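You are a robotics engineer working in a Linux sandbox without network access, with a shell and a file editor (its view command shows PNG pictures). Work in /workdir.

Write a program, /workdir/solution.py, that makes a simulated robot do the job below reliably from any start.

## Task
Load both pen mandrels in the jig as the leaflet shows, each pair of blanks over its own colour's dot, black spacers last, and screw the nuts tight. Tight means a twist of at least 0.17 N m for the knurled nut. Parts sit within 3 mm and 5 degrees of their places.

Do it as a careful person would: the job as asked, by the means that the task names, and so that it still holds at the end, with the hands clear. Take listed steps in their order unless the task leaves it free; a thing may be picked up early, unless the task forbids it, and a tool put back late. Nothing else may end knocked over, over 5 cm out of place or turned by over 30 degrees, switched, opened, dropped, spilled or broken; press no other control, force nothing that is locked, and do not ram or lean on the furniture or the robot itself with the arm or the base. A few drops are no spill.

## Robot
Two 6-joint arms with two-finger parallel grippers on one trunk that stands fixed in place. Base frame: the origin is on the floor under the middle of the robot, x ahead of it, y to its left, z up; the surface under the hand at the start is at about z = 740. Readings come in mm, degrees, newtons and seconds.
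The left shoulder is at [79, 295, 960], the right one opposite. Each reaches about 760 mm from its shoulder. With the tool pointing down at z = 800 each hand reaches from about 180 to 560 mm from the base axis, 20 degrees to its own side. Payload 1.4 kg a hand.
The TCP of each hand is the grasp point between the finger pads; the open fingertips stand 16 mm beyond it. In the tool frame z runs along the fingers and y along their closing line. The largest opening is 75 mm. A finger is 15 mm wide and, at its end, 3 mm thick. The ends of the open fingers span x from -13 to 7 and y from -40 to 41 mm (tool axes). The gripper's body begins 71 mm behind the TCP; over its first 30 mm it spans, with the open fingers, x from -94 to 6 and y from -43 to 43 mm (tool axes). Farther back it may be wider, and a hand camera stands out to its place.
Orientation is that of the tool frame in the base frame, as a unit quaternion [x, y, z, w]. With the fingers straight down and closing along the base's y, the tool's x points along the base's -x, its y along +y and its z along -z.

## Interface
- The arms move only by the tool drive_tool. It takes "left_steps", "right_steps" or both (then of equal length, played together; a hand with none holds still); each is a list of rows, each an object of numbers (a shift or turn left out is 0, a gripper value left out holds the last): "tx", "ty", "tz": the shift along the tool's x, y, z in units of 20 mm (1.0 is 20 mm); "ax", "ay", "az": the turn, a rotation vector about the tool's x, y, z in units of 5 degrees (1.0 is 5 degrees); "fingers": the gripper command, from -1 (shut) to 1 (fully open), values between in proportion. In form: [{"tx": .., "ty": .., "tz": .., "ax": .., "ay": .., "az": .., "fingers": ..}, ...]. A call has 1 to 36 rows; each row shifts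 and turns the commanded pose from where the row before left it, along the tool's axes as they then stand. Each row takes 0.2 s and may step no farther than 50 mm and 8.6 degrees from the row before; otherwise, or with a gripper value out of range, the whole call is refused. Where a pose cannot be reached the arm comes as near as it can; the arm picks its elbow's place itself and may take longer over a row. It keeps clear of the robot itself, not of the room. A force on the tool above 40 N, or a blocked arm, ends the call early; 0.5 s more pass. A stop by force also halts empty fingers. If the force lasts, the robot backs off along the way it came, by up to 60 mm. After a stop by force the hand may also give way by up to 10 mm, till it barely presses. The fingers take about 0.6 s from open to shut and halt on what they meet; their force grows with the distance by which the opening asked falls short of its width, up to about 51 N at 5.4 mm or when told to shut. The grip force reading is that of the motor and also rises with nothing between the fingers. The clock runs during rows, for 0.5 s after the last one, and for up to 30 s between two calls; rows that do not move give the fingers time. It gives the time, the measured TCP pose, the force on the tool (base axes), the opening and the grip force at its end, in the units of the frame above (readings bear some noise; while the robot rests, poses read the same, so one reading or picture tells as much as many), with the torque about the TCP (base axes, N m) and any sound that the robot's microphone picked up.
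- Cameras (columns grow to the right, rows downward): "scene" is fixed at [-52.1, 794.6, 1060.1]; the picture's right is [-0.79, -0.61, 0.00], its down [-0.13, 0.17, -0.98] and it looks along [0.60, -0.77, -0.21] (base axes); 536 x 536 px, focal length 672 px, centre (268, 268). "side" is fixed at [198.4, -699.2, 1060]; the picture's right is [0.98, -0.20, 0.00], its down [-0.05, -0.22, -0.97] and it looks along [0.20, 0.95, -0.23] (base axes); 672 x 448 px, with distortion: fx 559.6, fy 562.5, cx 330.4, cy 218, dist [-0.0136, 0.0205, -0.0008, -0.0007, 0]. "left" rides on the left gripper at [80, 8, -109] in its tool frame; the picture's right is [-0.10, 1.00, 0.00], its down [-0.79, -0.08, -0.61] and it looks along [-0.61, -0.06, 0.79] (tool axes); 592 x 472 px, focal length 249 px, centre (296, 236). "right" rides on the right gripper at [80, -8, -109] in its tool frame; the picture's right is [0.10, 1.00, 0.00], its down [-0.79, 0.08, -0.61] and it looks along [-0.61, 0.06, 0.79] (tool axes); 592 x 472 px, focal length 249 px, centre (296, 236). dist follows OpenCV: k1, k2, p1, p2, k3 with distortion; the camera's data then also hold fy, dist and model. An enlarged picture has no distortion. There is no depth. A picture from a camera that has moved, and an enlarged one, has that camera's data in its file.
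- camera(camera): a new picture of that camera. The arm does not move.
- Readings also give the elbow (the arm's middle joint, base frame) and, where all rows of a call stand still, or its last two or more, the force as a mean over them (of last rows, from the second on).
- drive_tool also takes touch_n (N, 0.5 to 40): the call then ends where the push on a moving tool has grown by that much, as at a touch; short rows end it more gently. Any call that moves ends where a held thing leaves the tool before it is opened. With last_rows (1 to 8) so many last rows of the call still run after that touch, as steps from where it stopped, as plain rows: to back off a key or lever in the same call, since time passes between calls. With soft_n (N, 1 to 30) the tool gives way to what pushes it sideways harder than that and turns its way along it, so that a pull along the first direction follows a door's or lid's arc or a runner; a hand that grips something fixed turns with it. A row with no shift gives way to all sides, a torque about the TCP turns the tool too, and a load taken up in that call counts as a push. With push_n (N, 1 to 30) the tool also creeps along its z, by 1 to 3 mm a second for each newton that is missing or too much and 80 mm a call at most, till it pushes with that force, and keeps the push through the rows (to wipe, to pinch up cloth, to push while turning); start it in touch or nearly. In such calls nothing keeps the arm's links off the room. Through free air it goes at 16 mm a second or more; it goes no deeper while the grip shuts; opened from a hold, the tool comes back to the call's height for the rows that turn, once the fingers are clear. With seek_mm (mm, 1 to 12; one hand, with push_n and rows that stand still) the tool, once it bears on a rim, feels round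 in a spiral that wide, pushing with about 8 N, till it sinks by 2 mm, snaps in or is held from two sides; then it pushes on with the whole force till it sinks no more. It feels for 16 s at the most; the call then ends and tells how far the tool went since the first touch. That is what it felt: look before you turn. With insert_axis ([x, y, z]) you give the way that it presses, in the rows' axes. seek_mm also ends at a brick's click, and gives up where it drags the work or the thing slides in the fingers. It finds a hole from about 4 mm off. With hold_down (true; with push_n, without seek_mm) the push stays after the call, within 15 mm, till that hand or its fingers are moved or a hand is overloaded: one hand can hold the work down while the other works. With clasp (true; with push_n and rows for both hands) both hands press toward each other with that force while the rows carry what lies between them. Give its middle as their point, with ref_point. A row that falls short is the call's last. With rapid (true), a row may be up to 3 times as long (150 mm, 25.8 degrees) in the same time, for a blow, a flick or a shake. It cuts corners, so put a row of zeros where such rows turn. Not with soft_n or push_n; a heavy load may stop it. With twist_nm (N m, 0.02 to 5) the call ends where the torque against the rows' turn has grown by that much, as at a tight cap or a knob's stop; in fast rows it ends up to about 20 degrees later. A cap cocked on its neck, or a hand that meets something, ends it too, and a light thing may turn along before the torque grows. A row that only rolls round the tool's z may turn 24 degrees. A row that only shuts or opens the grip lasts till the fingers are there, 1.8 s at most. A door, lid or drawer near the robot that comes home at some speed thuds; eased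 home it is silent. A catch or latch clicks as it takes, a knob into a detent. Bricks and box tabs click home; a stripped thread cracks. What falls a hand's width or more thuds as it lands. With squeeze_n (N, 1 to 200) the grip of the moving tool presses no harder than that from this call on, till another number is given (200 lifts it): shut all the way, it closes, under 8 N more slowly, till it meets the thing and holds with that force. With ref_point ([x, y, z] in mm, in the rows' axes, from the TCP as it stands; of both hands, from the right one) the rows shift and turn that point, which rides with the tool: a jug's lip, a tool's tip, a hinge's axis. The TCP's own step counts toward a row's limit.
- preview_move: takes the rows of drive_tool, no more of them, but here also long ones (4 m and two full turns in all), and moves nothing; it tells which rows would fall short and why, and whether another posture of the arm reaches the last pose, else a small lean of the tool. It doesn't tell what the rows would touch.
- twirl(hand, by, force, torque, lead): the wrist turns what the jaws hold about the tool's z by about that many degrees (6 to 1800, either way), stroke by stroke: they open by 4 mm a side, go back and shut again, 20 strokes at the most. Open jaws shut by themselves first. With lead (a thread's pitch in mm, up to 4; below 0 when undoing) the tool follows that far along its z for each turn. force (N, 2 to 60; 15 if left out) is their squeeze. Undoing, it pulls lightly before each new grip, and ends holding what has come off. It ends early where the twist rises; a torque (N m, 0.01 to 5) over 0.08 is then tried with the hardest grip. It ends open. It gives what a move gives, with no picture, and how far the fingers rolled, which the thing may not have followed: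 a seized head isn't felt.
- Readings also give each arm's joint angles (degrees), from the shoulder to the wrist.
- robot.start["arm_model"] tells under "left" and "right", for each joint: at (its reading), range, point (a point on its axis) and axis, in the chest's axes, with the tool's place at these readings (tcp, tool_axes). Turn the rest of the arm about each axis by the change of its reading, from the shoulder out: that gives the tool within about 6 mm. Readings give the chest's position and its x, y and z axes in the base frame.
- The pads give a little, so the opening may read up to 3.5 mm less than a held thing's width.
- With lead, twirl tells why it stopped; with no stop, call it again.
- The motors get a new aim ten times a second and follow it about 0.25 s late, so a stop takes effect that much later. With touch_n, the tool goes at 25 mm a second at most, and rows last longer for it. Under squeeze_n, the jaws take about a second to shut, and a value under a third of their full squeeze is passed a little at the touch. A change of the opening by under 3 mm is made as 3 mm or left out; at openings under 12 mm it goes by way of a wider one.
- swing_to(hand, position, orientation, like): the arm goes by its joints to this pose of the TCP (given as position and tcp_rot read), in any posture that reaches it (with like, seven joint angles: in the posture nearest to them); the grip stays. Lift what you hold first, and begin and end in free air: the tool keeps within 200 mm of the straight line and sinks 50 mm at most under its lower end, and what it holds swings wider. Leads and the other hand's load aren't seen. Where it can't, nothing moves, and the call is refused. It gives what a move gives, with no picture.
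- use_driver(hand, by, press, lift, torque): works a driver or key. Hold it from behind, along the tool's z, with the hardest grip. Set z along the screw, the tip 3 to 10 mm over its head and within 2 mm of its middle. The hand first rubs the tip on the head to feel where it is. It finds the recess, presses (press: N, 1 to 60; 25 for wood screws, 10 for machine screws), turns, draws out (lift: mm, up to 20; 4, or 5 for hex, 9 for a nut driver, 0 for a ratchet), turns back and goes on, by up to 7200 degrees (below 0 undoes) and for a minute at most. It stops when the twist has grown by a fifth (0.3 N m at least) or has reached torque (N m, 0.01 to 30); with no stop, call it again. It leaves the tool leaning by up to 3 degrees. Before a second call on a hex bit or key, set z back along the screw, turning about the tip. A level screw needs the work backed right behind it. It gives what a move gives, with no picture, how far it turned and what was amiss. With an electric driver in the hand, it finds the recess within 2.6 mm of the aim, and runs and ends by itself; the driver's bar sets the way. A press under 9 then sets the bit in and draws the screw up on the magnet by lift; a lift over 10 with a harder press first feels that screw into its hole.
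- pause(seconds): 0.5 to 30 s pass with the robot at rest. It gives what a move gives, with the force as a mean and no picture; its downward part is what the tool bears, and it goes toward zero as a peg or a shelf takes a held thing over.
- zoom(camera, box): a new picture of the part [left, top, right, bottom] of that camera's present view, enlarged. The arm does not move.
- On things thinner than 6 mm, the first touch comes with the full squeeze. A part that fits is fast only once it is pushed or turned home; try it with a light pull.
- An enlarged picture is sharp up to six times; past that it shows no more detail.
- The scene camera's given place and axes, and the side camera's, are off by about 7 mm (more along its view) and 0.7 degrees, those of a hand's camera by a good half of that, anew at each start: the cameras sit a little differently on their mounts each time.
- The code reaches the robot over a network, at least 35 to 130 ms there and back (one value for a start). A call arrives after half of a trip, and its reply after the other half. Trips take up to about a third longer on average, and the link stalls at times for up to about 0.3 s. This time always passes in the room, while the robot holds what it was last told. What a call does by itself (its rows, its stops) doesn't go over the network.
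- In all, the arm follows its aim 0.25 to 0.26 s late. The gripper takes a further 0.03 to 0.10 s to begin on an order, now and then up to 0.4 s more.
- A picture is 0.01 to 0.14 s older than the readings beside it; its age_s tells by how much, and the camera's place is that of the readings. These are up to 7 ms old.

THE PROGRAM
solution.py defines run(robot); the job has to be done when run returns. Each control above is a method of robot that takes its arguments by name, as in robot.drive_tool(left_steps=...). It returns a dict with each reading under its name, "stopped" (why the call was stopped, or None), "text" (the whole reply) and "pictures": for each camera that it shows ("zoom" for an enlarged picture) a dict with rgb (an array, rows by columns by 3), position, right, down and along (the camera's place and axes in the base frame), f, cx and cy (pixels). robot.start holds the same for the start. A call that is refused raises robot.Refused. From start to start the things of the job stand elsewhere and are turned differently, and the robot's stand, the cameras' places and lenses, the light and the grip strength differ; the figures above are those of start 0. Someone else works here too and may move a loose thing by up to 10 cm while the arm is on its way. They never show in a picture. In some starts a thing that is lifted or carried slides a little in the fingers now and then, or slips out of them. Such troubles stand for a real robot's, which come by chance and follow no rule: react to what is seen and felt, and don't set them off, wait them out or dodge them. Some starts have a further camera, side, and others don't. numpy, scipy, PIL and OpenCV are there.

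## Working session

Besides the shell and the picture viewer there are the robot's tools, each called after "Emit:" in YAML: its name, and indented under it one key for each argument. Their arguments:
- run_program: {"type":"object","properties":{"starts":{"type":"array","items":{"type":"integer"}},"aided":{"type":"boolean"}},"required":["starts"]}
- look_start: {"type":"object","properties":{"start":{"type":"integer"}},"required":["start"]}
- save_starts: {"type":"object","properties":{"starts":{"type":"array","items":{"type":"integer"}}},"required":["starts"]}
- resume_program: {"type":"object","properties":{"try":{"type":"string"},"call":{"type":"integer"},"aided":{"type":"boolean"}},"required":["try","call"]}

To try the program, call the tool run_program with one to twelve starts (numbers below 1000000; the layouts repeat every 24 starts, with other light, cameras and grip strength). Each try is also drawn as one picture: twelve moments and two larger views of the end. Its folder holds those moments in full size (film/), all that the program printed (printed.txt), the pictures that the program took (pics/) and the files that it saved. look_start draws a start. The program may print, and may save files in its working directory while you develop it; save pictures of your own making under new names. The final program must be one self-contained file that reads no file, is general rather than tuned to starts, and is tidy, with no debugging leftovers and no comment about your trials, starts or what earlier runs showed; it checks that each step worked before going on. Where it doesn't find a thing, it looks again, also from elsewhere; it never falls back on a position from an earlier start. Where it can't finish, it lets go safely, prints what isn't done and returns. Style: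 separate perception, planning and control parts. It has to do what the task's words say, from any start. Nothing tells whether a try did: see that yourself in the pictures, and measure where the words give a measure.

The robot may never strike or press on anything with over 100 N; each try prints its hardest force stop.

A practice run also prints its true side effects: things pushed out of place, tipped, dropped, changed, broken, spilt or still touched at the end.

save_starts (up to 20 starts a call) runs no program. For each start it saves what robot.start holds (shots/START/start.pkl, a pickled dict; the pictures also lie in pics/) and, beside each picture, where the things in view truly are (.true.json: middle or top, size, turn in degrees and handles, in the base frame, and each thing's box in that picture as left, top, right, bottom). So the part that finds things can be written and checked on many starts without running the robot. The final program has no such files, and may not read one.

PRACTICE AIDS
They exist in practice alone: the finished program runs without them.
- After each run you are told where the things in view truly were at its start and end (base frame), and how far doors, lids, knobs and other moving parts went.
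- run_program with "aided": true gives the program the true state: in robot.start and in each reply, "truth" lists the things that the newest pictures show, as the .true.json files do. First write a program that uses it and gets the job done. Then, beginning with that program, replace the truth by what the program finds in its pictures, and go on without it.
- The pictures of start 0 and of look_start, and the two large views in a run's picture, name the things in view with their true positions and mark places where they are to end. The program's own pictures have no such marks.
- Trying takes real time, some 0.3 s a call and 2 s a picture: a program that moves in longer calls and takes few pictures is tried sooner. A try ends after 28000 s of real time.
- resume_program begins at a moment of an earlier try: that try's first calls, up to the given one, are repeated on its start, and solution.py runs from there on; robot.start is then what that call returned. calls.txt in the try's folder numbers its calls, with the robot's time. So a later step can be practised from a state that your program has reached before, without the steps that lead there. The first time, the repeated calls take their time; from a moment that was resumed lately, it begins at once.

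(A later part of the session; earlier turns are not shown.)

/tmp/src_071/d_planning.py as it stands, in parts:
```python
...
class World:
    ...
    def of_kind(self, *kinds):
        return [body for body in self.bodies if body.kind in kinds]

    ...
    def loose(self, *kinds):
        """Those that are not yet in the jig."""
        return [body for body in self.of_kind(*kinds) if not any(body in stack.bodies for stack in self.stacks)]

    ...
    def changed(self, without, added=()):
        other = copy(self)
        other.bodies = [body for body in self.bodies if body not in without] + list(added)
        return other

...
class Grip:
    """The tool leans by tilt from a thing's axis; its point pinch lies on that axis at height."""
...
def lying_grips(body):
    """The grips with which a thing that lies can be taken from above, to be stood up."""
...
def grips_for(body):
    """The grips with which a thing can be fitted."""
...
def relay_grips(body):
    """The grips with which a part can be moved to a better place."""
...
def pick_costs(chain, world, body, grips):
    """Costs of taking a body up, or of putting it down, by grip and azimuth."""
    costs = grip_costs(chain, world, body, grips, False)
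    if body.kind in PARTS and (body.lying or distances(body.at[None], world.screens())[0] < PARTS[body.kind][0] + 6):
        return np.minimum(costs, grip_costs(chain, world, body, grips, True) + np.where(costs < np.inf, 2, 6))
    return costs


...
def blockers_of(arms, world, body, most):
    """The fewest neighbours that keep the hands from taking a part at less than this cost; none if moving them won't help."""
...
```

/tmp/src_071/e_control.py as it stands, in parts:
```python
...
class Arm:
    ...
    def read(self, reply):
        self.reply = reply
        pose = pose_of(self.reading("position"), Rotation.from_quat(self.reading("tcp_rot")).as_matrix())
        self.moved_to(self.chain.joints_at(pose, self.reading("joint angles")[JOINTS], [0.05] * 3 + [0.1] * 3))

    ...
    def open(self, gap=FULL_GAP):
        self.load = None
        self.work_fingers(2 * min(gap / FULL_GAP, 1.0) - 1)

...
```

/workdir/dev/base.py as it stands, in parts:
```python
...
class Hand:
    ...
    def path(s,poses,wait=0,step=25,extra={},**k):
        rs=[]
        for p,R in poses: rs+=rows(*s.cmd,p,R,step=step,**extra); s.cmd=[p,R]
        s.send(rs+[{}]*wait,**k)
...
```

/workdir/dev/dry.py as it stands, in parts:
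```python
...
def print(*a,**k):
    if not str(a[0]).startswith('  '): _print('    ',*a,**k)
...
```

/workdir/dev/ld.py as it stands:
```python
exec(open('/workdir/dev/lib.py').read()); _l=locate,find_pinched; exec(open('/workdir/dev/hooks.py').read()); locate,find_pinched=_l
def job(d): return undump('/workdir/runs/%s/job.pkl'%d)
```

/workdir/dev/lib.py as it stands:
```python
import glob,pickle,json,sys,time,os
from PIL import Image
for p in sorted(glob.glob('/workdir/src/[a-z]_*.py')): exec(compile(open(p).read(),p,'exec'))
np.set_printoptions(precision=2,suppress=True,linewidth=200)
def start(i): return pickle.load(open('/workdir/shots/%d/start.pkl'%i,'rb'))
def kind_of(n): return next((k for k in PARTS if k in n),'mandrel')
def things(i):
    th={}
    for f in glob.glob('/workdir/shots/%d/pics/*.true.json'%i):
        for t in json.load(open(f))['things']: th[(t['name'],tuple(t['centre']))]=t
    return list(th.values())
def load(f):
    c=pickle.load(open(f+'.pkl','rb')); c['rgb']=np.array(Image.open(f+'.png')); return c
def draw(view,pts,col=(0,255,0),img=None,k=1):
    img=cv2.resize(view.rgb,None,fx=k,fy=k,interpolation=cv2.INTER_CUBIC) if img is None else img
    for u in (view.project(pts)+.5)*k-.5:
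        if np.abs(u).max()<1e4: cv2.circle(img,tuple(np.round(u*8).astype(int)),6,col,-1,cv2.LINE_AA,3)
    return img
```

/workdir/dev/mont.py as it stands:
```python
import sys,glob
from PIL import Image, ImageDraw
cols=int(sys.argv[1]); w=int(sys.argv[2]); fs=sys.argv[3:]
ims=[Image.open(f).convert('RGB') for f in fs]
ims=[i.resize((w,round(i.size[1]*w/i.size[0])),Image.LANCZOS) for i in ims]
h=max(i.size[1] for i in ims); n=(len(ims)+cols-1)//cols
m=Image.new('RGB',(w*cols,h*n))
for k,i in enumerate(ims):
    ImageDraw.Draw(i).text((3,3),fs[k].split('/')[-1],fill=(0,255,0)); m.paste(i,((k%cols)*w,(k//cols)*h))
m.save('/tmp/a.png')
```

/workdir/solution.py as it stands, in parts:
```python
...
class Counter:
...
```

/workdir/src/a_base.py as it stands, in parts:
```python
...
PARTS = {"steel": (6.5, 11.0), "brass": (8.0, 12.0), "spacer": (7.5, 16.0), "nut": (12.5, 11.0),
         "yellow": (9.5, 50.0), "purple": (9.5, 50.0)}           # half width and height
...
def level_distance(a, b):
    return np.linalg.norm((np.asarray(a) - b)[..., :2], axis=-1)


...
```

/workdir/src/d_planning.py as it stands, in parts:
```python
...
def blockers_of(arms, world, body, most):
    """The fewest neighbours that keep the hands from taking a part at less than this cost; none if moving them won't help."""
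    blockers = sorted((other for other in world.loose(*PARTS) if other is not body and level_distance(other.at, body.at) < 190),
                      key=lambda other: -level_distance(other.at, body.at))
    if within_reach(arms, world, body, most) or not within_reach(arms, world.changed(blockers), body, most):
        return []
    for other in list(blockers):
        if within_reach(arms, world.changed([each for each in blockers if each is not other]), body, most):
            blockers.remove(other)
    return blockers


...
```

```bash
cd /workdir; cat > /tmp/t1.py <<'E'
exec(open('/workdir/dev/ld.py').read())
import time
for d in ('072_start168','072_start174'):
    J=job(d); w=J.world
    print(d,'jig',w.jig.at.round(),round(w.jig.yaw))
    for b in w.bodies: print('  ',b.kind,b.at.round(),b.lying,round(b.yaw), b.axes[:,2].round(2))
    print(' clutter',[(p[:3,3].round(),h,r) for p,h,r in w.clutter], len(w.mishaps))
E
python3 /tmp/t1.py; python3 dev/mont.py 2 700 runs/072_start168/end.png runs/072_start174/end.png
```

```text
072_start168 jig [485. 102. 740.] 0
   jig [485. 102. 740.] False 0 [-0.  0.  1.]
   rack [514. 352. 740.] False -180 [0. 0. 1.]
   spacer [449. -37. 740.] False 0 [-0.  0.  1.]
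   brass [398. -36. 740.] False 0 [-0. -0.  1.]
   nut [402. -77. 740.] False 0 [ 0. -0.  1.]
   yellow [333.  41. 740.] False 84 [-0. -0.  1.]
   purple [399. 118. 740.] False 67 [-0. -0.  1.]
   steel [361. -22. 740.] False 0 [-0.  0.  1.]
   steel [313. -12. 740.] False 0 [-0.  0.  1.]
   steel [385.  19. 740.] False 0 [-0.  0.  1.]
   spacer [284. -50. 740.] False 0 [-0.  0.  1.]
   brass [390. 178. 740.] False 0 [-0. -0.  1.]
   steel [329.  82. 740.] False 0 [-0. -0.  1.]
   nut [ 293. -173.  740.] False 0 [-0. -0.  1.]
   yellow [389. 264. 740.] False 60 [-0. -0.  1.]
   purple [294. 343. 740.] False 38 [-0. -0.  1.]
   mandrel [421. 193. 751.] True 48 [-0.74  0.67  0.  ]
   mandrel [485.  47. 752.] False 0 [-0.  0.  1.]
 clutter [(array([ 362., -620.,  778.]), array([ 0. ,  0. , 37.5]), np.float32(81.51319)), (array([410., 596., 778.]), array([ 0. ,  0. , 37.5]), np.float32(76.0)), (array([422., 496., 778.]), array([ 0. ,  0. , 37.5]), np.float32(75.937996)), (array([ 362., -596.,  778.]), array([ 0. ,  0. , 37.5]), np.float32(73.58759)), (array([ 338., -632.,  778.]), array([ 0. ,  0. , 37.5]), np.float32(70.399994)), (array([390., 596., 778.]), array([ 0. ,  0. , 37.5]), np.float32(70.36279)), (array([402., 488., 778.]), array([ 0. ,  0. , 37.5]), np.float32(69.537994)), (array([422., 572., 778.]), array([ 0. ,  0. , 37.5]), np.float32(68.7876)), (array([426., 520., 778.]), array([ 0. ,  0. , 37.5]), np.float32(67.1504)), (array([426., 556., 778.]), array([ 0. ,  0. , 37.5]), np.float32(67.1504)), (array([ 386., -600.,  778.]), array([ 0. ,  0. , 37.5]), np.float32(65.575195)), (array([ 354., -572.,  778.]), array([ 0. ,  0. , 37.5]), np.float32(63.162796)), (array([366., 588., 778.]), array([ 0. ,  0. , 37.5]), np.float32(61.575195)), (array([ 346., -556.,  778.]),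 array([ 0. ,  0. , 37.5]), np.float32(59.975197))] 0
072_start174 jig [505. -41. 741.] 2
   jig [505. -41. 741.] False 2 [-0. -0.  1.]
   rack [528. 209. 740.] False -178 [0. 0. 1.]
   nut [410. -49. 740.] False 0 [ 0. -0.  1.]
   nut [ 380. -136.  740.] False 0 [ 0. -0.  1.]
   spacer [ 383. -203.  740.] False 0 [-0.  0.  1.]
   purple [577. 140. 740.] False 46 [-0.  0.  1.]
   yellow [430. 252. 740.] False 87 [-0. -0.  1.]
   steel [ 669. -218.  740.] False 0 [ 0. -0.  1.]
   steel [536.  91. 740.] False 0 [-0.  0.  1.]
   spacer [391.  20. 740.] False -19 [0. 0. 1.]
   mandrel [503.  14. 752.] False 2 [-0. -0.  1.]
   mandrel [506. -96. 751.] False 2 [-0. -0.  1.]
   steel [506. -96. 824.] False 1 [0. 0. 1.]
   steel [503.  14. 825.] False 2 [0. 0. 1.]
   yellow [506. -96. 835.] False 9 [0. 0. 1.]
   purple [503.  14. 836.] False 7 [0. 0. 1.]
   brass [679. -37. 740.] False 0 [-0.  0.  1.]
   brass [506. -96. 885.] False -8 [0. 0. 1.]
 clutter [(array([402., 420., 778.]), array([ 0. ,  0. , 37.5]), np.float32(95.90079)), (array([410., 396., 778.]), array([ 0. ,  0. , 37.5]), np.float32(92.72559)), (array([426., 360., 778.]), array([ 0. ,  0. , 37.5]), np.float32(88.0)), (array([418., 376., 778.]), array([ 0. ,  0. , 37.5]), np.float32(87.11319)), (array([422., 444., 778.]), array([ 0. ,  0. , 37.5]), np.float32(79.937996)), (array([450., 460., 778.]), array([ 0. ,  0. , 37.5]), np.float32(64.0)), (array([ 466., -640.,  778.]), array([ 0. ,  0. , 37.5]), np.float32(64.0)), (array([478., 468., 778.]), array([ 0. ,  0. , 37.5]), np.float32(64.0)), (array([ 442., -648.,  778.]), array([ 0. ,  0. , 37.5]), np.float32(56.0)), (array([ 474., -616.,  778.]), array([ 0. ,  0. , 37.5]), np.float32(56.0)), (array([ 474., -600.,  778.]), array([ 0. ,  0. , 37.5]), np.float32(56.0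)), (array([ 598., -652.,  778.]), array([ 0. ,  0. , 37.5]), np.float32(52.0)), (array([ 422., -652.,  778.]), array([ 0. ,  0. , 37.5]), np.float32(51.9628)), (array([502., 448., 778.]), array([ 0. ,  0. , 37.5]), np.float32(50.3628))] 0
```

View /tmp/a.png

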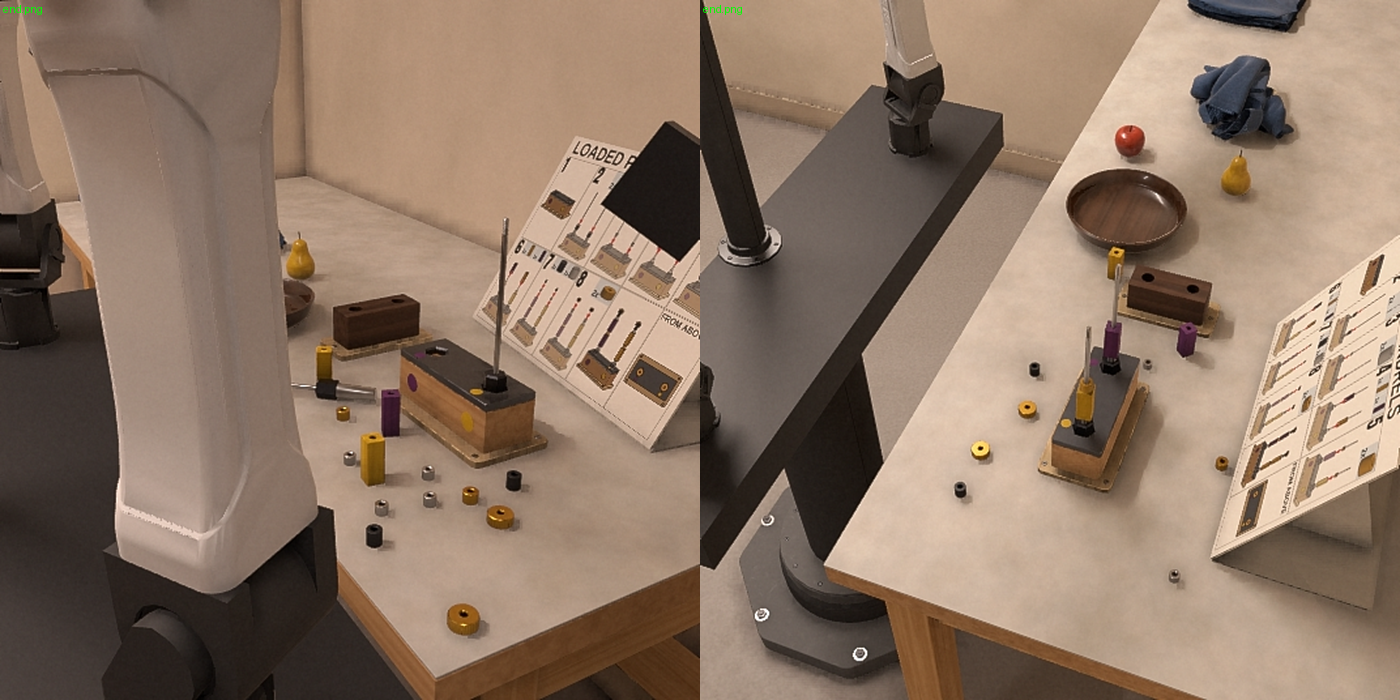

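```bash
cd /workdir; cat > /tmp/t1.py <<'E'
exec(open('/workdir/dev/ld.py').read())
import time
J=job('072_start168'); w=J.world
m=[b for b in w.bodies if b.kind=='mandrel' and b.lying][0]
e=w.changed(w.loose(*PARTS))
for arm in J.arms:
    for ww in (w,e):
        g=lying_grips(m); c=pick_costs(arm.chain,ww,m,g).min(1); print(arm.side,c.round(1))
    gs=[Grip(tilt, height, (-1, 0, 7), 0, spin=spin) for tilt, height, spin in product((55, 72, 90, 108, 125), (110,130,150,166), (0, 180))]
    for ww in (w,e):
        c=pick_costs(arm.chain,ww,m,gs).min(1); print(arm.side,[(g.tilt,g.height,g.spin,round(x,1)) for g,x in zip(gs,c) if x<np.inf])
print(blockers_of(J.arms,w,m,np.inf))
J=job('072_start174'); w=J.world
b=w.loose('brass')[0]
for arm in J.arms:
    for ww in (w,w.changed(w.of_kind('mandrel')), w.changed([x for x in w.bodies if x is not b])):
        for g in (grips_for(b),relay_grips(b)):
            c=pick_costs(arm.chain,ww,b,g); print(arm.side,c.min().round(1),end=' ')
        print()
E
python3 /tmp/t1.py; grep -n "AREA\b" src/a_base.py
```

```text
left [inf inf inf inf inf inf inf inf inf inf inf inf inf inf inf inf inf inf inf inf inf inf inf inf inf inf inf inf inf inf]
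left [inf 7.5 inf inf inf inf inf 4.7 inf 3.8 inf 5.5 inf 3.4 inf 2.5 inf 2.9 inf inf inf inf inf inf inf inf inf inf inf inf]
left [(55, 110, 180, np.float64(2.8)), (55, 130, 180, np.float64(2.8)), (72, 130, 180, np.float64(2.7)), (72, 150, 180, np.float64(2.5)), (90, 166, 180, np.float64(3.3))]
left [(55, 110, 180, np.float64(2.6)), (55, 130, 180, np.float64(2.7)), (55, 150, 180, np.float64(2.8)), (55, 166, 180, np.float64(2.9)), (72, 110, 180, np.float64(2.3)), (72, 130, 180, np.float64(2.3)), (72, 150, 180, np.float64(2.3)), (72, 166, 180, np.float64(2.3)), (90, 110, 180, np.float64(2.2)), (90, 130, 180, np.float64(2.2)), (90, 150, 180, np.float64(2.2)), (90, 166, 180, np.float64(2.2)), (108, 110, 180, np.float64(2.3))]
right [inf inf inf inf inf inf inf inf inf inf inf inf inf inf inf inf inf inf inf inf inf inf inf inf inf inf inf inf inf inf]
right [inf inf inf inf inf inf inf inf inf inf inf inf inf inf inf inf inf inf inf inf inf inf inf inf inf inf inf inf inf inf]
right []
right []
[]
left inf left inf 
left inf left inf 
left inf left inf 
right inf right inf 
right 12.4 right 12.8 
right 9.4 right 11.9 
22:AREA = ((190.0, 760.0), (-680.0, 680.0))                         # the table within the arms' reach
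```

```bash
cd /workdir; python3 - <<'E'
import sys
sys.path.insert(0,'/workdir/dev'); from sub import *
sub('d','''    blockers = sorted((other for other in world.loose(*PARTS) if other is not body and level_distance(other.at, body.at) < 190),
                      key=lambda other: -level_distance(other.at, body.at))''','''    blockers = sorted((other for other in world.loose(*PARTS) if other is not body and level_distance(other.at, body.middle) < 190),
                      key=lambda other: -level_distance(other.at, body.middle))''')
E
for s in 178 191; do echo == $s; grep -E 'blank at|> (yellow|purple|spacer|nut)|squar' runs/072_start$s/detail.txt | cut -c1-160; done; grep -n "def square_up" -A42 src/g_skills.py; grep -n "square_up" src/*.py
```

```text
== 178
  > spacer [638.  72.] l tilt 39 lean 0 askew 0.0 az 300.0 330.0 cost 18.5 [390.  40.] call 72 see 0 t 177
  > purple [395. 234.] l tilt 48 lean 0.0 askew 0.0 az 270.0 0.0 cost 5.7 purple call 493 see 553 t 924
   blank at 3.9
  > yellow [387. 119.] l tilt 57 lean 0.0 askew 0.0 az 270.0 0.0 cost 9.2 yellow call 530 see 565 t 985
  > yellow [379. 326.] l tilt 57 lean 0.0 askew 0.0 az 0.0 0.0 cost 10.8 yellow call 572 see 605 t 1053
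   blank at 6.9
  > purple [441. 357.] l tilt 48 lean 0.0 askew 0.0 az 0.0 0.0 cost 7.3 purple call 711 see 676 t 1296
   blank at 5.5
  > yellow [396. 129.] l tilt 58 lean 0.0 askew 0.0 az 90.0 270.0 cost 4.3 [390. -40.] call 738 see 686 t 1340
  > yellow [393. -41.] l tilt 57 lean 0.0 askew 0.0 az 270.0 0.0 cost 9.3 yellow call 773 see 718 t 1417
   blank at 2.0
   blank at 5.5
  > spacer [391.  40.] l tilt 45 lean 0.0 askew 0.0 az 300.0 340.0 cost 5.0 purple call 1001 see 906 t 1792
   blank at 6.4
  > spacer [467. -63.] l tilt 49 lean 0.0 askew 0.0 az 320.0 330.0 cost 6.2 yellow call 1034 see 917 t 1841
   blank at 6.4
  > nut [552. 227.] l tilt 45 lean 0.0 askew 0.0 az 0.0 10.0 cost 5.9 purple call 1064 see 928 t 1884
  > nut [ 446. -196.] r tilt 49 lean 0.0 askew 0.0 az 20.0 50.0 cost 9.1 yellow call 1219 see 945 t 2289
== 191
  > yellow [732. 324.] l tilt 57 lean 10 askew 0 az 270.0 0.0 cost 16.3 [430. 160.] call 117 see 7 t 288
  > purple [562. 204.] l tilt 48 lean 0.0 askew 0.0 az 270.0 0.0 cost 5.5 purple call 475 see 206 t 870
  > purple [493. 172.] l tilt 48 lean 0.0 askew 0.0 az 0.0 0.0 cost 5.9 purple call 522 see 242 t 949
   blank at 6.5
  > yellow [431. 161.] l tilt 57 lean 0.0 askew 0.0 az 270.0 0.0 cost 10.3 yellow call 558 see 255 t 1009
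  > yellow [447. 240.] l tilt 57 lean 0.0 askew 0.0 az 270.0 0.0 cost 10.8 yellow call 591 see 293 t 1082
   blank at 0.2
   blank at 7.6
  > purple [690. 113.] l tilt 52 lean 0.0 askew 0.0 az 270.0 0.0 cost 10.2 purple call 751 see 338 t 1329
   blank at 7.7
  > yellow [343. 239.] l tilt 90 lean 0.0 askew 0 az 90.0 90.0 cost 3.7 [414.97 104.5 ] call 807 see 351 t 1418
  > yellow [404.  57.] l tilt 58 lean 0.0 askew 0.0 az 90.0 0.0 cost 4.7 [410. 120.] call 841 see 370 t 1477
  > yellow [408. 123.] r tilt 57 lean 0.0 askew 0.0 az 90.0 0.0 cost 9.9 yellow call 875 see 395 t 1544
   blank at 4.6
  > spacer [464. -79.] l tilt 45 lean 0.0 askew 0.0 az 310.0 340.0 cost 5.2 purple call 1028 see 439 t 1789
  > spacer [612. -66.] r tilt 49 lean 0.0 askew 0.0 az 40.0 30.0 cost 7.4 yellow call 1066 see 468 t 1856
   blank at 6.8
  > spacer [495. -32.] l tilt 45 lean 0.0 askew 0.0 az 10.0 340.0 cost 8.1 purple call 1099 see 478 t 1909
   blank at 5.6
  > nut [350. -22.] l tilt 45 lean 0.0 askew 0.0 az 310.0 10.0 cost 6.1 purple call 1150 see 492 t 1989
  > nut [ 546. -235.] r tilt 49 lean 0.0 askew 0.0 az 10.0 50.0 cost 7.8 yellow call 1329 see 511 t 2405
466:    def square_up(self, blank):
467-        """Pinch a blank that has turned on the rod, which brings it back into line."""
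468-        arm = self.arm
469-        for pinches_left in (4, 3, 2, 1, 0):
470-            blank.axes = yawed(self.look(blank, 7, 45 * UP).body.yaw)
471-            print("   blank at", "%.1f" % wrap(blank.yaw - self.world.jig.yaw, 90))
472-            pose = squaring_pose(arm, self.world, blank) if pinches_left else None
473-            if pose is None:
474-                return
475-            arm.open(BLANK_GAP)
476-            arm.travel(arm.reach(shifted(pose, -STAND_OFF * forward(pose))))
477-            pose = shifted(pose, self.look(blank, 7, 4 * UP).body.at - blank.at)
478-            arm.straight(pose)
479-            arm.settle(pose, 1.5, 4.0, 1.2, tries=5)
480-            arm.shut(GENTLE_SQUEEZE)
481-            arm.open(BLANK_GAP)
482-            self.retreat()
483-
484-    def thread_part(self, stack, azimuth):
485-        """Lead the held part down the rod as far as the hand can go, and let it slide home."""
486-        arm = self.arm
487-        self.engage(stack, azimuth)
488-        top, seat = stack.bodies[0].top, stack.seat(arm.load)
489-        start, part = self.holding(self.upright_at(top, azimuth)), arm.load.posed(self.upright_at(seat, azimuth))
490-        depth = free_depth(arm, start, top[2] - seat[2] - 2, self.world)
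491-        if not self.tip_comes_through(stack, start, np.minimum(depth, part.height + THREAD + np.array([4, 14]))):
492-            arm.straight(shifted(start, 2 * READY * UP))
493-            raise Trouble(f"the rod is not seen to run through the {part.kind}")
494-        with suppress(Stopped):
495-            arm.straight(shifted(start, -depth * UP))
496-        print("   lowered", "%.0f of %.0f" % (depth, top[2] - seat[2]), arm.miss(shifted(start, -depth * UP))[:3].round(1))
497-        self.let_go()
498-        self.see_seated(stack, part)
499-        if part.kind in (*BLANKS, "spacer"):
500-            with suppress(Unseen):
501-                self.square_up([body for body in stack.bodies if body.kind in BLANKS][-1])
502-
503-    # ---- The nut
504-
505-    def start_nut(self, stack, azimuth):
506-        """Slide the nut down to where the thread takes it, and give it its first turn."""
507-        arm = self.arm
508-        self.engage(stack, azimuth)
src/g_skills.py:466:    def square_up(self, blank):
src/g_skills.py:501:                self.square_up([body for body in stack.bodies if body.kind in BLANKS][-1])
```

```bash
cd /workdir; ls runs/072_start178 | grep -v -E '^see_|setback' | head -30; tail -45 runs/072_start178/detail.txt | cut -c1-170; sed -n 503,587p src/g_skills.py
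```

```text
calls.txt
detail.txt
end.png
film
film.png
job.pkl
log.pkl
pics
printed.txt
readings.txt
review2.pkl
review3.pkl
review4.pkl
sees.pkl
solution.py
   stroke 9 -114 23.2 0.00 over spacer 2.1
   stroke 10 -114 24.2 0.00 over spacer 1.8
   stroke 11 -114 22.9 0.00 over spacer 1.5
   stroke 12 -115 24.2 0.00 over spacer 1.2
   stroke 13 -114 23.2 0.00 over spacer 0.9
   stroke 14 -114 24.2 0.00 over spacer 0.6
   stroke 15 -114 23.2 0.00 over spacer 0.2
   stroke 16 -114 23.9 0.00 over spacer -0.1
   stroke 17 -114 22.9 0.00 over spacer -0.4
   stroke 18 -73 24.2 0.13 over spacer -0.7
   wrench idle 0.02 [0.   0.03 0.1  0.17 0.21 0.25 0.24 0.21 0.26 0.25 0.27 0.27 0.3 ]
   stroke 19 -29 22.3 0.30 over spacer -0.9
  > nut [ 446. -196.] r tilt 49 lean 0.0 askew 0.0 az 20.0 50.0 cost 9.1 yellow call 1219 see 945 t 2289
   pick [0.81 0.96 2.28]
   load [-0.4  0.3 -0.1] [ 0. -0. -0.] 0.63
   load [ 0.2 -0.3  0. ] [-0.3  0.2 -0. ] 0.57
   tip [ 0.57 -1.24 -0.62] [ 0.4 -0.5  0.4 -0.3 -0.   0.1] 0.76
   engage -0.4 [-0.12 -0.88 -7.19]
   seated 0.74 [-0.03  0.19  0.46] yaw -1
  > screw l 60 20.0 call 1269 see 961 t 2374
   stroke 0 -111 23.9 0.00 over spacer 5.0
   stroke 1 -111 22.9 0.00 over spacer 4.7
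   stroke 2 -112 23.9 0.00 over spacer 4.4
   stroke 3 -111 23.2 0.00 over spacer 4.1
   stroke 4 -105 23.9 0.00 over spacer 3.8
   stroke 5 -105 24.2 0.00 over spacer 3.5
   stroke 6 -105 22.9 0.00 over spacer 3.2
   stroke 7 -105 23.9 0.00 over spacer 2.9
   stroke 8 -105 24.2 0.00 over spacer 2.6
   stroke 9 -102 22.9 0.00 over spacer 2.3
   stroke 10 -102 22.9 0.00 over spacer 2.0
   stroke 11 -102 23.9 0.00 over spacer 1.7
   stroke 12 -102 24.2 0.00 over spacer 1.5
   stroke 13 -102 23.6 0.00 over spacer 1.2
   stroke 14 -102 22.9 0.00 over spacer 0.9
   stroke 15 -102 22.9 0.00 over spacer 0.6
   stroke 16 -102 23.9 0.00 over spacer 0.3
   stroke 17 -102 24.2 0.00 over spacer 0.0
   stroke 18 -102 23.6 0.00 over spacer -0.2
   stroke 19 -102 22.9 0.00 over spacer -0.5
   stroke 20 -91 22.9 0.13 over spacer -0.8
   wrench idle 0.05 [0.   0.18 0.18 0.15 0.23 0.22 0.27 0.24 0.27 0.27 0.27 0.34]
   stroke 21 -27 22.6 0.34 over spacer -1.1
Both mandrels are loaded and their nuts are tight.
calls 1400 setbacks 4 t 2762 real 2653 [8, 8] [True, True]
    # ---- The nut

    def start_nut(self, stack, azimuth):
        """Slide the nut down to where the thread takes it, and give it its first turn."""
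        arm = self.arm
        self.engage(stack, azimuth)
        seat = stack.thread_start
        start = self.holding(self.upright_at(seat - UP, azimuth))
        with suppress(Stopped):
            arm.nod(arm.held.at[2] - seat[2] + 3)
            arm.swing(start, seat, 0, max(free_turn(arm, start, seat, self.world.solids(stack.bodies)), -90), twist_nm=SNUG)
        arm.open(NUT_GAP)
        arm.swing(start, seat, -arm.miss(start)[5], 0, 8)
        self.retreat()
        self.see_seated(stack, Body("nut", seat))

    def wrench(self, start, centre):
        """Turn a snug nut in small steps; returns the greatest twist that two readings agreed on."""
        arm = self.arm
        arm.swing(start, centre, 0, -6, 3)
        idle = max(0.02, arm.twist)
        arm.shut(FULL_SQUEEZE)
        twists = [0.0]
        for angle in np.arange(-6, -50, -2.0):
            arm.swing(start, centre, angle, angle - 2)
            twists.append(arm.twist - idle)
            if twists[-1] > TIGHT:
                arm.send([{}])
                twists[-1] = min(twists[-1], arm.twist - idle + 0.03)
            if twists[-1] > TIGHT or arm.gap < 2 * PARTS["nut"][0] - 4:
                break
        print("   wrench idle %.2f" % idle, np.array(twists))
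        return max(twists)

    def come_to_nut(self, stack, tool):
        arm, nut = self.arm, stack.bodies[-1]
        arm.open(NUT_GAP)
        arm.travel(arm.reach(shifted(nut.pose @ tool, -STAND_OFF * forward(tool))))
        stack.shift(self.look(nut, 8, least=0.35).body.at - nut.at)
        arm.straight(nut.pose @ tool)

    def line_up(self, stack, tool, look=True):
        """Centre the open fingers on the nut; returns the tool's pose."""
        arm, nut = self.arm, stack.bodies[-1]
        if look:
            arm.resync()
            with suppress(Unseen):
                stack.shift((self.look(nut, 4, farther=0.0, least=0.35).body.at - nut.at) * [0.5, 0.5, 1])
        arm.settle(nut.pose @ tool, 1.8, 3.0, 2.0, tries=5)
        return nut.pose @ tool

    def take_nut_off(self, stack, grip, azimuth):
        arm, tool = self.arm, grip.tool(azimuth)
        self.come_to_nut(stack, tool)
        self.line_up(stack, tool)
        self.close_on(stack.bodies[-1], grip)
        arm.straight(shifted(arm.pose, NUT_LIFT * UP), step=5)
        self.world.bodies.remove(stack.bodies.pop())
        self.look_at_load()

    def screw_down(self, stack, grip, azimuth):
        """Turn the nut stroke by stroke till it is snug, then wrench it tight."""
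        arm, nut, tool = self.arm, stack.bodies[-1], grip.tool(azimuth)
        self.come_to_nut(stack, tool)
        sweep = partial(free_turn, arm, solids=self.world.solids(stack.bodies))
        twist = 0.0
        for stroke in range(12 + int(8 * 360 / max(-sweep(nut.pose @ tool, nut.at), 30))):
            start = self.line_up(stack, tool, twist > SNUG or stroke % 3 == 0)
            try:
                if twist >= SNUG:
                    twist = self.wrench(start, nut.at)
                else:
                    arm.shut(USUAL_SQUEEZE)
                    arm.swing(start, nut.at, 0, sweep(start, nut.at), twist_nm=SNUG)
            except Stopped:
                twist = SNUG
            angle = -arm.miss(start)[5]
            print("   stroke", stroke, "%.0f" % angle, arm.gap, "%.2f" % twist, "over spacer %.1f" % (nut.at[2] - stack.bodies[-2].top[2]))
            nut.at = nut.at + angle / 360 * PITCH * UP
            arm.open(NUT_GAP)
            arm.swing(start, nut.at, angle, 0, 8)
            if twist > TIGHT:
                stack.tight = True
                return self.retreat()
        raise Trouble("the nut does not get tight")
```

```bash
cd /workdir; ls runs/072_start178/film; python3 - <<'E'
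from PIL import Image
im=Image.open('/workdir/runs/072_start178/film.png'); print(im.size)
E
grep -n "blank at" -B6 -A3 runs/072_start178/detail.txt | sed -n 25,75p | cut -c1-150
```

```text
00_0s.png
01_55s.png
02_153s.png
03_280s.png
04_414s.png
05_800s.png
06_986s.png
07_1287s.png
08_1589s.png
09_1956s.png
10_2684s.png
11_2762s.png
(1280, 1000)
134-   engage -0.4 [ 0.2  -0.54 -9.9 ]
135-   apart 0.5
136-   lowered 92 of 94 [-0.5  0.6 -0.6]
137-   seated 0.96 [ 0.81  0.38 -0.2 ] yaw 6
138:   blank at 5.5
139-  > yellow [396. 129.] l tilt 58 lean 0.0 askew 0.0 az 90.0 270.0 cost 4.3 [390. -40.] call 738 see 686 t 1340
140-   pick [-0.84 -0.22 -1.24]
141-   load [-0.4 -0.1 -0.3] [-0.2  0.1 -0. ] 0.95
--
149-   load [-0.5 -0.1  0.2] [-0.2  0.6 -0. ] 0.96
150-   tip [-1.16 -0.91 -1.29] [ 0.1  0.2 -0.2] 0.71
151-   engage -0.4 [-0.33 -0.27 -8.53]
152-   apart 1.5
153-   lowered 91 of 93 [ 0.4  0.1 -1.1]
154-   seated 0.94 [ 1.42 -0.    1.14] yaw 5
155:   blank at 2.0
156:   blank at 5.5
157-  > steel [613. -76.] r tilt 49 lean 0.0 askew 0.0 az 20.0 30.0 cost 8.0 yellow call 851 see 738 t 1545
158-   pick [1.05 1.23 2.75]
159-   load [ 0.6 -0.  -0.5] [0. 0. 0.] 0.58
--
186-   load [ 0.1  0.2 -0. ] [-0.  0. -0.] 0.59
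187-   tip [-0.06  0.31  0.14] [ 0.3 -0.2  0.1] 0.55
188-   engage -0.4 [  0.31   0.28 -11.71]
189-   apart 1.0
190-   lowered 30 of 32 [0.  0.5 1.1]
191-   seated 0.65 [ 0.57 -0.58 -0.33] yaw 40
192:   blank at 6.4
193-  > spacer [467. -63.] l tilt 49 lean 0.0 askew 0.0 az 320.0 330.0 cost 6.2 yellow call 1034 see 917 t 1841
194-   pick [-0.75 -1.25  0.63]
195-   load [-0.2 -0.1  0.1] [-0.  -0.1 -0. ] 0.68
196-   load [ 0.   0.1 -0. ] [ 0.  0. -0.] 0.67
197-   tip [-0.56  1.59  1.1 ] [-0.2  0.   0.2] 0.72
198-   engage -0.4 [ 0.   -0.58 -9.79]
199-   apart 0.9
200-   lowered 30 of 32 [0.5 2.  0.6]
201-   seated 0.69 [-1.1   0.35  0.43] yaw 10
202:   blank at 6.4
203-  > nut [552. 227.] l tilt 45 lean 0.0 askew 0.0 az 0.0 10.0 cost 5.9 purple call 1064 see 928 t 1884
204-   pick [-0.85 -0.33 -1.37]
205-   load [ 0.1 -0.2  0.6] [ 0. -0. -0.] 0.67
```

```bash
cd /workdir; cat dev/build.py; cat dev/dryall.sh; python3 dev/build.py; wc solution.py; python3 -m pyflakes solution.py 2>&1 | head; python3 -m pylint --version 2>&1 | head -1; awk '{ if (length($0)>135) c++ } END {print c}' solution.py; awk '{print length($0)}' solution.py | sort -n | tail -3; grep -n "print(" solution.py
```

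```text
import sys,glob,re
parts=sorted(glob.glob('/workdir/src/[a-z]_*.py'))
s='\n'.join(open(p).read().rstrip('\n')+'\n' for p in parts)
if not sys.argv[1:]: s=re.sub(r'(?m)^ *print\("   .*\n','',s)
for extra in sys.argv[1:]:
    s+='\n\n'+open('/workdir/dev/%s.py'%extra).read()
open('/workdir/solution.py','w').write(s)
compile(s,'solution.py','exec'); print(len(s.splitlines()),'lines')
#!/bin/bash
cd /workdir; (timeout 570 python3 dev/dry.py 0 1 2 3 4 5 6 7 8 9 10 11 > /tmp/d1.txt 2>&1 & timeout 570 python3 dev/dry.py 12 13 14 15 16 17 18 19 20 21 22 23 > /tmp/d2.txt 2>&1; wait); cat /tmp/d1.txt /tmp/d2.txt | sed 's/\[8, 8\] \[True, True\]/ok/' | cut -c1-250 | awk '/ ok /{printf "%s(%s) ",$1,$6;next}{print}'
3293 lines
  3293  19755 164893 solution.py
python3.13: No module named pyflakes
python3.13: No module named pylint
3
136
138
141
3206:                print(f"Trying again: {trouble}.")
3264:                print(f"Setback: {trouble}.")
3281:                print(f"The {stack.colour} side still lacks: {', '.join(ORDER[len(stack.bodies):])}.")
3283:                print(f"The nut on the {stack.colour} side is not tight.")
3290:        print("Both mandrels are loaded and their nuts are tight.")
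3292:        print(f"The job is not done: {reason}.")
```

```bash
cd /workdir; sed -n 1,222p solution.py
```

```text
"""Load two pen mandrels in their jig and screw the nuts tight.

Lengths are in mm and angles in degrees, in the robot's base frame.  The file has four parts:
perception, the arms' calibration, planning and control, followed by the job itself.
"""
from contextlib import suppress
from copy import copy
from dataclasses import dataclass, field, replace
from functools import cached_property, partial
from itertools import combinations, product, starmap

import cv2
import numpy as np
from scipy.sparse.csgraph import dijkstra
from scipy.spatial.transform import Rotation

# ======================================================================================
# Dimensions of the kit and of the hand
# ======================================================================================

TABLE = 740.0
AREA = ((190.0, 760.0), (-680.0, 680.0))                         # the table within the arms' reach
UP = np.array([0.0, 0.0, 1.0])

PARTS = {"steel": (6.5, 11.0), "brass": (8.0, 12.0), "spacer": (7.5, 16.0), "nut": (12.5, 11.0),
         "yellow": (9.5, 50.0), "purple": (9.5, 50.0)}           # half width and height
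BLANKS = ("yellow", "purple")
COUNTS = {"mandrel": 2, "steel": 4, "brass": 2, "spacer": 2, "nut": 2, "yellow": 2, "purple": 2}
ORDER = ("mandrel", "steel", "blank", "brass", "blank", "steel", "spacer", "nut")
WEIGHTS = {"steel": 0.08, "brass": 0.16, "spacer": 0.1, "nut": 0.4, "yellow": 0.2, "purple": 0.2, "mandrel": 2.0}
CHAMFERS = {"steel": 0.45, "brass": 0.5, "spacer": 0.5, "nut": 0.9}
BLANK_CHAMFERS = (1.1, 0.6)                              # along it, and round its ends
BORE, BORE_MOUTH = 3.3, 4.15

JIG_HEIGHT, JIG_HALF, JIG_FOOT = 67.0, (33.0, 85.0), (47.0, 99.0)
SOCKET_OFFSET, SOCKET_MOUTH, DOT_OFFSET, DOT_RADIUS = 55.0, 13.3, 23.5, 6.5
RACK_HEIGHT, RACK_HALF, RACK_FOOT, RACK_PITCH = 56.0, (56.0, 23.0), (80.0, 36.0), 68.0
FOOT_HEIGHT, RACK_SEAT = 8.0, 11.0
SOCKET_DEPTH = 10.0
HEX_PLAY = 6.0                                           # by how much the nut will turn a mandrel in its socket

MANDREL, SHANK, COLLAR_TOP, FIRST_SEAT = 240.0, 46.0, 72.0, 73.5   # measured from its lower end
THREAD, PITCH, NUT_START = 16.0, 1.0, 228.5
ROD_RADIUS, COLLAR_FLAT, SHANK_RADIUS, SHANK_END = 3.1, 11.0, 8.75, 7.7

HEIGHTS = {"jig": JIG_HEIGHT, "rack": RACK_HEIGHT, "socket": 0.0, "mandrel": MANDREL,
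           **{kind: height for kind, (_, height) in PARTS.items()}}

FULL_GAP = 75.0


class Trouble(Exception):
    """A step did not work."""


class Unseen(Trouble):
    """A look did not show what it should."""


class Slid(Unseen):
    """A mandrel has slid through the fingers."""


class Barred(Trouble):
    """An arm finds no way to a pose."""


class Stopped(Trouble):
    """The robot ended a move early."""


class Short(Stopped, Barred):
    """The robot found a pose to be out of its reach."""


class Retry(Trouble):
    """A step did not work, but the map is still right."""


class Hopeless(Exception):
    """The job can't be finished."""


# ======================================================================================
# Geometry
# ======================================================================================

def unit(v):
    return v / (np.linalg.norm(v, axis=-1, keepdims=True) + 1e-12)


def turned(vector):
    """Matrices of rotation vectors that are given in degrees."""
    vector = np.asarray(vector, float)
    flat = Rotation.from_rotvec(np.radians(vector.reshape(-1, 3))).as_matrix()
    return flat.reshape(vector.shape + (3,))


def turn_of(matrix):
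    """Rotation vectors, in degrees, of matrices."""
    flat = Rotation.from_matrix(matrix.reshape(-1, 3, 3)).as_rotvec(degrees=True)
    return flat.reshape(matrix.shape[:-1])


def yawed(angle):
    return turned(np.multiply.outer(angle, UP))


def heading(angle):
    return yawed(angle)[..., 0]


def bearing(v):
    return np.degrees(np.arctan2(v[..., 1], v[..., 0]))


def wrap(angle, period=360.0):
    return (angle + period / 2) % period - period / 2


def evenly(limit, step):
    """Values from -limit to limit, about step apart, with zero among them."""
    count = int(limit / step + 0.5)
    return np.arange(-count, count + 1) * limit / max(count, 1)


def feeling_round(radius):
    """Level offsets to try in turn: none at first, then round a circle."""
    return [np.zeros(3), *(radius * heading(np.array([180.0, 0, 90, 270, 135, 315, 45, 225])))]


def level_distance(a, b):
    return np.linalg.norm((np.asarray(a) - b)[..., :2], axis=-1)


def tool_axes(azimuth, tilt, spin=0.0):
    """The tool leaning by tilt from straight down toward azimuth, then rolled by spin."""
    return (yawed(azimuth) @ turned(np.multiply.outer(180.0 - np.asarray(tilt), [0, 1, 0]))
            @ yawed(spin))


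def pose_of(place, axes):
    """Homogeneous matrices of places and axes."""
    place, axes = np.asarray(place, float), np.asarray(axes, float)
    pose = np.zeros(np.broadcast_shapes(place.shape[:-1], axes.shape[:-2]) + (4, 4))
    pose[..., :3, :3], pose[..., :3, 3], pose[..., 3, 3] = axes, place, 1.0
    return pose


def shifted(pose, shift):
    return pose_of(pose[..., :3, 3] + shift, pose[..., :3, :3])


def swung(pose, centre, angles):
    """A pose turned about the upright through centre, rising and sinking as on the thread."""
    return pose_of(centre + np.multiply.outer(angles, UP) * PITCH / 360, yawed(angles)) @ shifted(pose, -centre)


def carried(pose, points):
    """Points given in a pose's own axes, in the frame of that pose."""
    return points @ np.swapaxes(pose[..., :3, :3], -1, -2) + pose[..., None, :3, 3]


def difference(goal, pose):
    """The shift and the turn that take pose to goal."""
    turn = turn_of(goal[..., :3, :3] @ np.swapaxes(pose[..., :3, :3], -1, -2))
    return np.concatenate([goal[..., :3, 3] - pose[..., :3, 3], turn], -1)


@dataclass(eq=False)
class Body:
    """A rigid thing; `at` is the middle of its lower face."""
    kind: str
    at: np.ndarray
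    axes: np.ndarray = field(default_factory=lambda: np.eye(3))
    score: float = 0.0
    colours: tuple = ()
    feature: object = None                               # the piece of it that is looked for, if not all
    pivot: float = None                                  # the height of that piece

    def point(self, local):
        return self.at + np.asarray(local, float) @ self.axes.T

    def local(self, point):
        return (point - self.at) @ self.axes

    @property
    def yaw(self):
        return bearing(self.axes[:, 0])

    @property
    def lying(self):
        return self.axes[2, 2] < 0.5

    @property
    def height(self):
        return HEIGHTS[self.kind]

    @property
    def middle(self):
        return self.point([0, 0, self.height / 2 if self.pivot is None else self.pivot])

    @property
    def top(self):
        return self.point([0, 0, self.height])

    @property
    def pose(self):
        return pose_of(self.at, self.axes)

    def moved(self, shift, turn=(0, 0, 0)):
        """A copy that is shifted, and turned about its middle."""
        turn = turned(turn)
        return replace(self, at=self.middle + shift + turn @ (self.at - self.middle), axes=turn @ self.axes)

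    def flipped(self):
        """A copy of a lying body that is turned end for end."""
        return self.moved(0.0, 180 * UP)

    def posed(self, pose):
        return replace(self, at=pose[:3, 3].copy(), axes=pose[:3, :3].copy())
```

```bash
cd /workdir; cat > dev/lint.py <<'E'
import ast,re,collections
s=open('/workdir/solution.py').read(); t=ast.parse(s)
loads=collections.Counter()
for n in ast.walk(t):
    if isinstance(n,ast.Name) and isinstance(n.ctx,ast.Load): loads[n.id]+=1
    if isinstance(n,ast.Attribute) and isinstance(n.ctx,ast.Load): loads['.'+n.attr]+=1
    if isinstance(n,ast.keyword): loads['='+str(n.arg)]+=1
def targets(n):
    for x in ast.walk(n):
        if isinstance(x,ast.Name) and isinstance(x.ctx,ast.Store): yield x
for n in t.body:
    if isinstance(n,(ast.Import,ast.ImportFrom)):
        for a in n.names:
            if not loads[(a.asname or a.name).split('.')[0]]: print('unused import',a.name)
    if isinstance(n,ast.Assign):
        for x in targets(n):
            if not loads[x.id]: print('unused global',x.id,n.lineno)
    if isinstance(n,(ast.FunctionDef,ast.ClassDef)) and not loads[n.name]: print('unused',n.name,n.lineno)
    if isinstance(n,ast.ClassDef):
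        for m in n.body:
            if isinstance(m,ast.FunctionDef) and not m.name.startswith('__') and not loads['.'+m.name]: print('unused method',n.name,m.name)
            if isinstance(m,(ast.Assign,ast.AnnAssign)):
                for x in targets(m):
                    if not loads['.'+x.id] and not loads[x.id]: print('unused attr',n.name,x.id)
names=collections.Counter(n.name for n in t.body if isinstance(n,(ast.FunctionDef,ast.ClassDef)))
names.update(x.id for n in t.body if isinstance(n,ast.Assign) for x in targets(n))
print('dups',[k for k,v in names.items() if v>1])
for n in ast.walk(t):
    if isinstance(n,ast.Attribute) and isinstance(n.ctx,ast.Store) and not loads['.'+n.attr]: print('attr never read',n.attr,n.lineno)
    if isinstance(n,ast.FunctionDef):
        l={x.id for x in ast.walk(n) if isinstance(x,ast.Name) and isinstance(x.ctx,ast.Load)}
        for x in targets(n):
            if x.id not in l and x.id!='_': print('unused local',n.name,x.id,x.lineno)
        for a in n.args.args+n.args.kwonlyargs:
            if a.arg not in l and a.arg not in('self','_'): print('unused arg',n.name,a.arg,n.lineno)
for i,l in enumerate(s.splitlines(),1):
    if len(l)>132: print('long',i,len(l))
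E
python3 dev/lint.py; grep -n '#' solution.py | grep -v '====' | cut -d'#' -f2- | cut -c1-110 | paste -sd'|' | fold -w 4000
```

```text
unused global _ 46
dups ['x']
unused arg jig_contour eye 508
long 1357 135
long 1482 138
long 1618 141
long 2210 133
long 2777 136
 Dimensions of the kit and of the hand| the table within the arms' reach| half width and height| along it, and round its ends| by how much the nut will turn a mandrel in its socket| measured from its lower end| Geometry| the piece of it that is looked for, if not all| the height of that piece| Perception| ---- Contours: points with tangents in a thing's own axes, as seen from an eye ---------| the surest mark to search by| ---- Matching contours with pictures ---------------------------------------------------| a fit may lock onto a chamfer, or a thread's wrong turn| ---- Colours ---------------------------------------------------------------------------| ---- Finding the loose parts -----------------------------------------------------------| a face that mirrors a lamp| ---- Finding a thing that has gone astray -----------------------------------------------| ---- Finding the jig and the mandrels --------------------------------------------------| ---- Other things on the table ---------------------------------------------------------| ---- The hand's own fingertips ---------------------------------------------------------| Calibration: where the arms truly are, from what their cameras see| weighs mm against degrees| as the camera sees it, in the open hand| An arm's errors: joint offsets, sag per N m, gear play, the pose of its foot and of its camera.| keeps the elbow bent| Planning| clearances count up to this| how far the fingers may be bent aside by the jig| in the camera's axes| and they may come down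 on the foot| ---- Ways through free air -------------------------------------------------------------| mm that a degree of each joint may move the hand| the hand keeps most of its lean| ---- Places to look from ---------------------------------------------------------------| where a small part would show| ---- Grips and transfers ---------------------------------------------------------------| from where the hand comes to a rod, and leaves it| costs of transfers that leave the hand ample room, or little| the same for a pick alone| the shallow one is for parts that touch a wall| from the spacer to clear over the tip| the tool's lean while it stands a mandrel on the table| with more of it hidden, a part is not found surely| fits round a blank however it is turned| between each open finger and the thing| sideways; the closing fingers tip the thing by as much| from the faces of a blank| round the fingers| its first turn should be a long one| in larger steps, it may jam| the state of its nut| azimuths, in the body's and in the goal's axes| its hexagon has to meet the socket's| they would only get harder to reach| Control| Degrees by which each joint trails its aim: without load, for each N m of load, and to one side.| degrees for each N m that a held thing adds| how far a joint follows a tap of one row| with the elbow straighter, small moves throw the hand about| downward and upward, as last felt| by how much moves have lately missed| ---- Readings| ---- Moves| the jolt leaves the first joint anywhere in its play| the first joint has most play, so it is spared if it can be| close to the robot's body, there is no room for taps| ---- Fingers| a stop halts the fingers, but eases the arm| ---- Things that have gone astray| Skills| N m; the job asks for 0.17 at least| the height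 of a carried mandrel's lower end| on a mandrel; from higher, its hexagon is out of sight| from here up, its tip clears the palm of an upright hand| over the tip, which a held part then leaves in sight| the load as the fingers closed on it| ---- Looking| its rod looks the same all along| unless it has swung, the grip tells its distance too| ---- Taking| its flank mirrors the table| from this low, a neighbour may hide it| ---- Fitting| the table stops it in any case| it may reach down to the table| it has entered, but friction holds the arm back| ---- The nut| The job| these stay set while a step is unfinished| it is never put back
```

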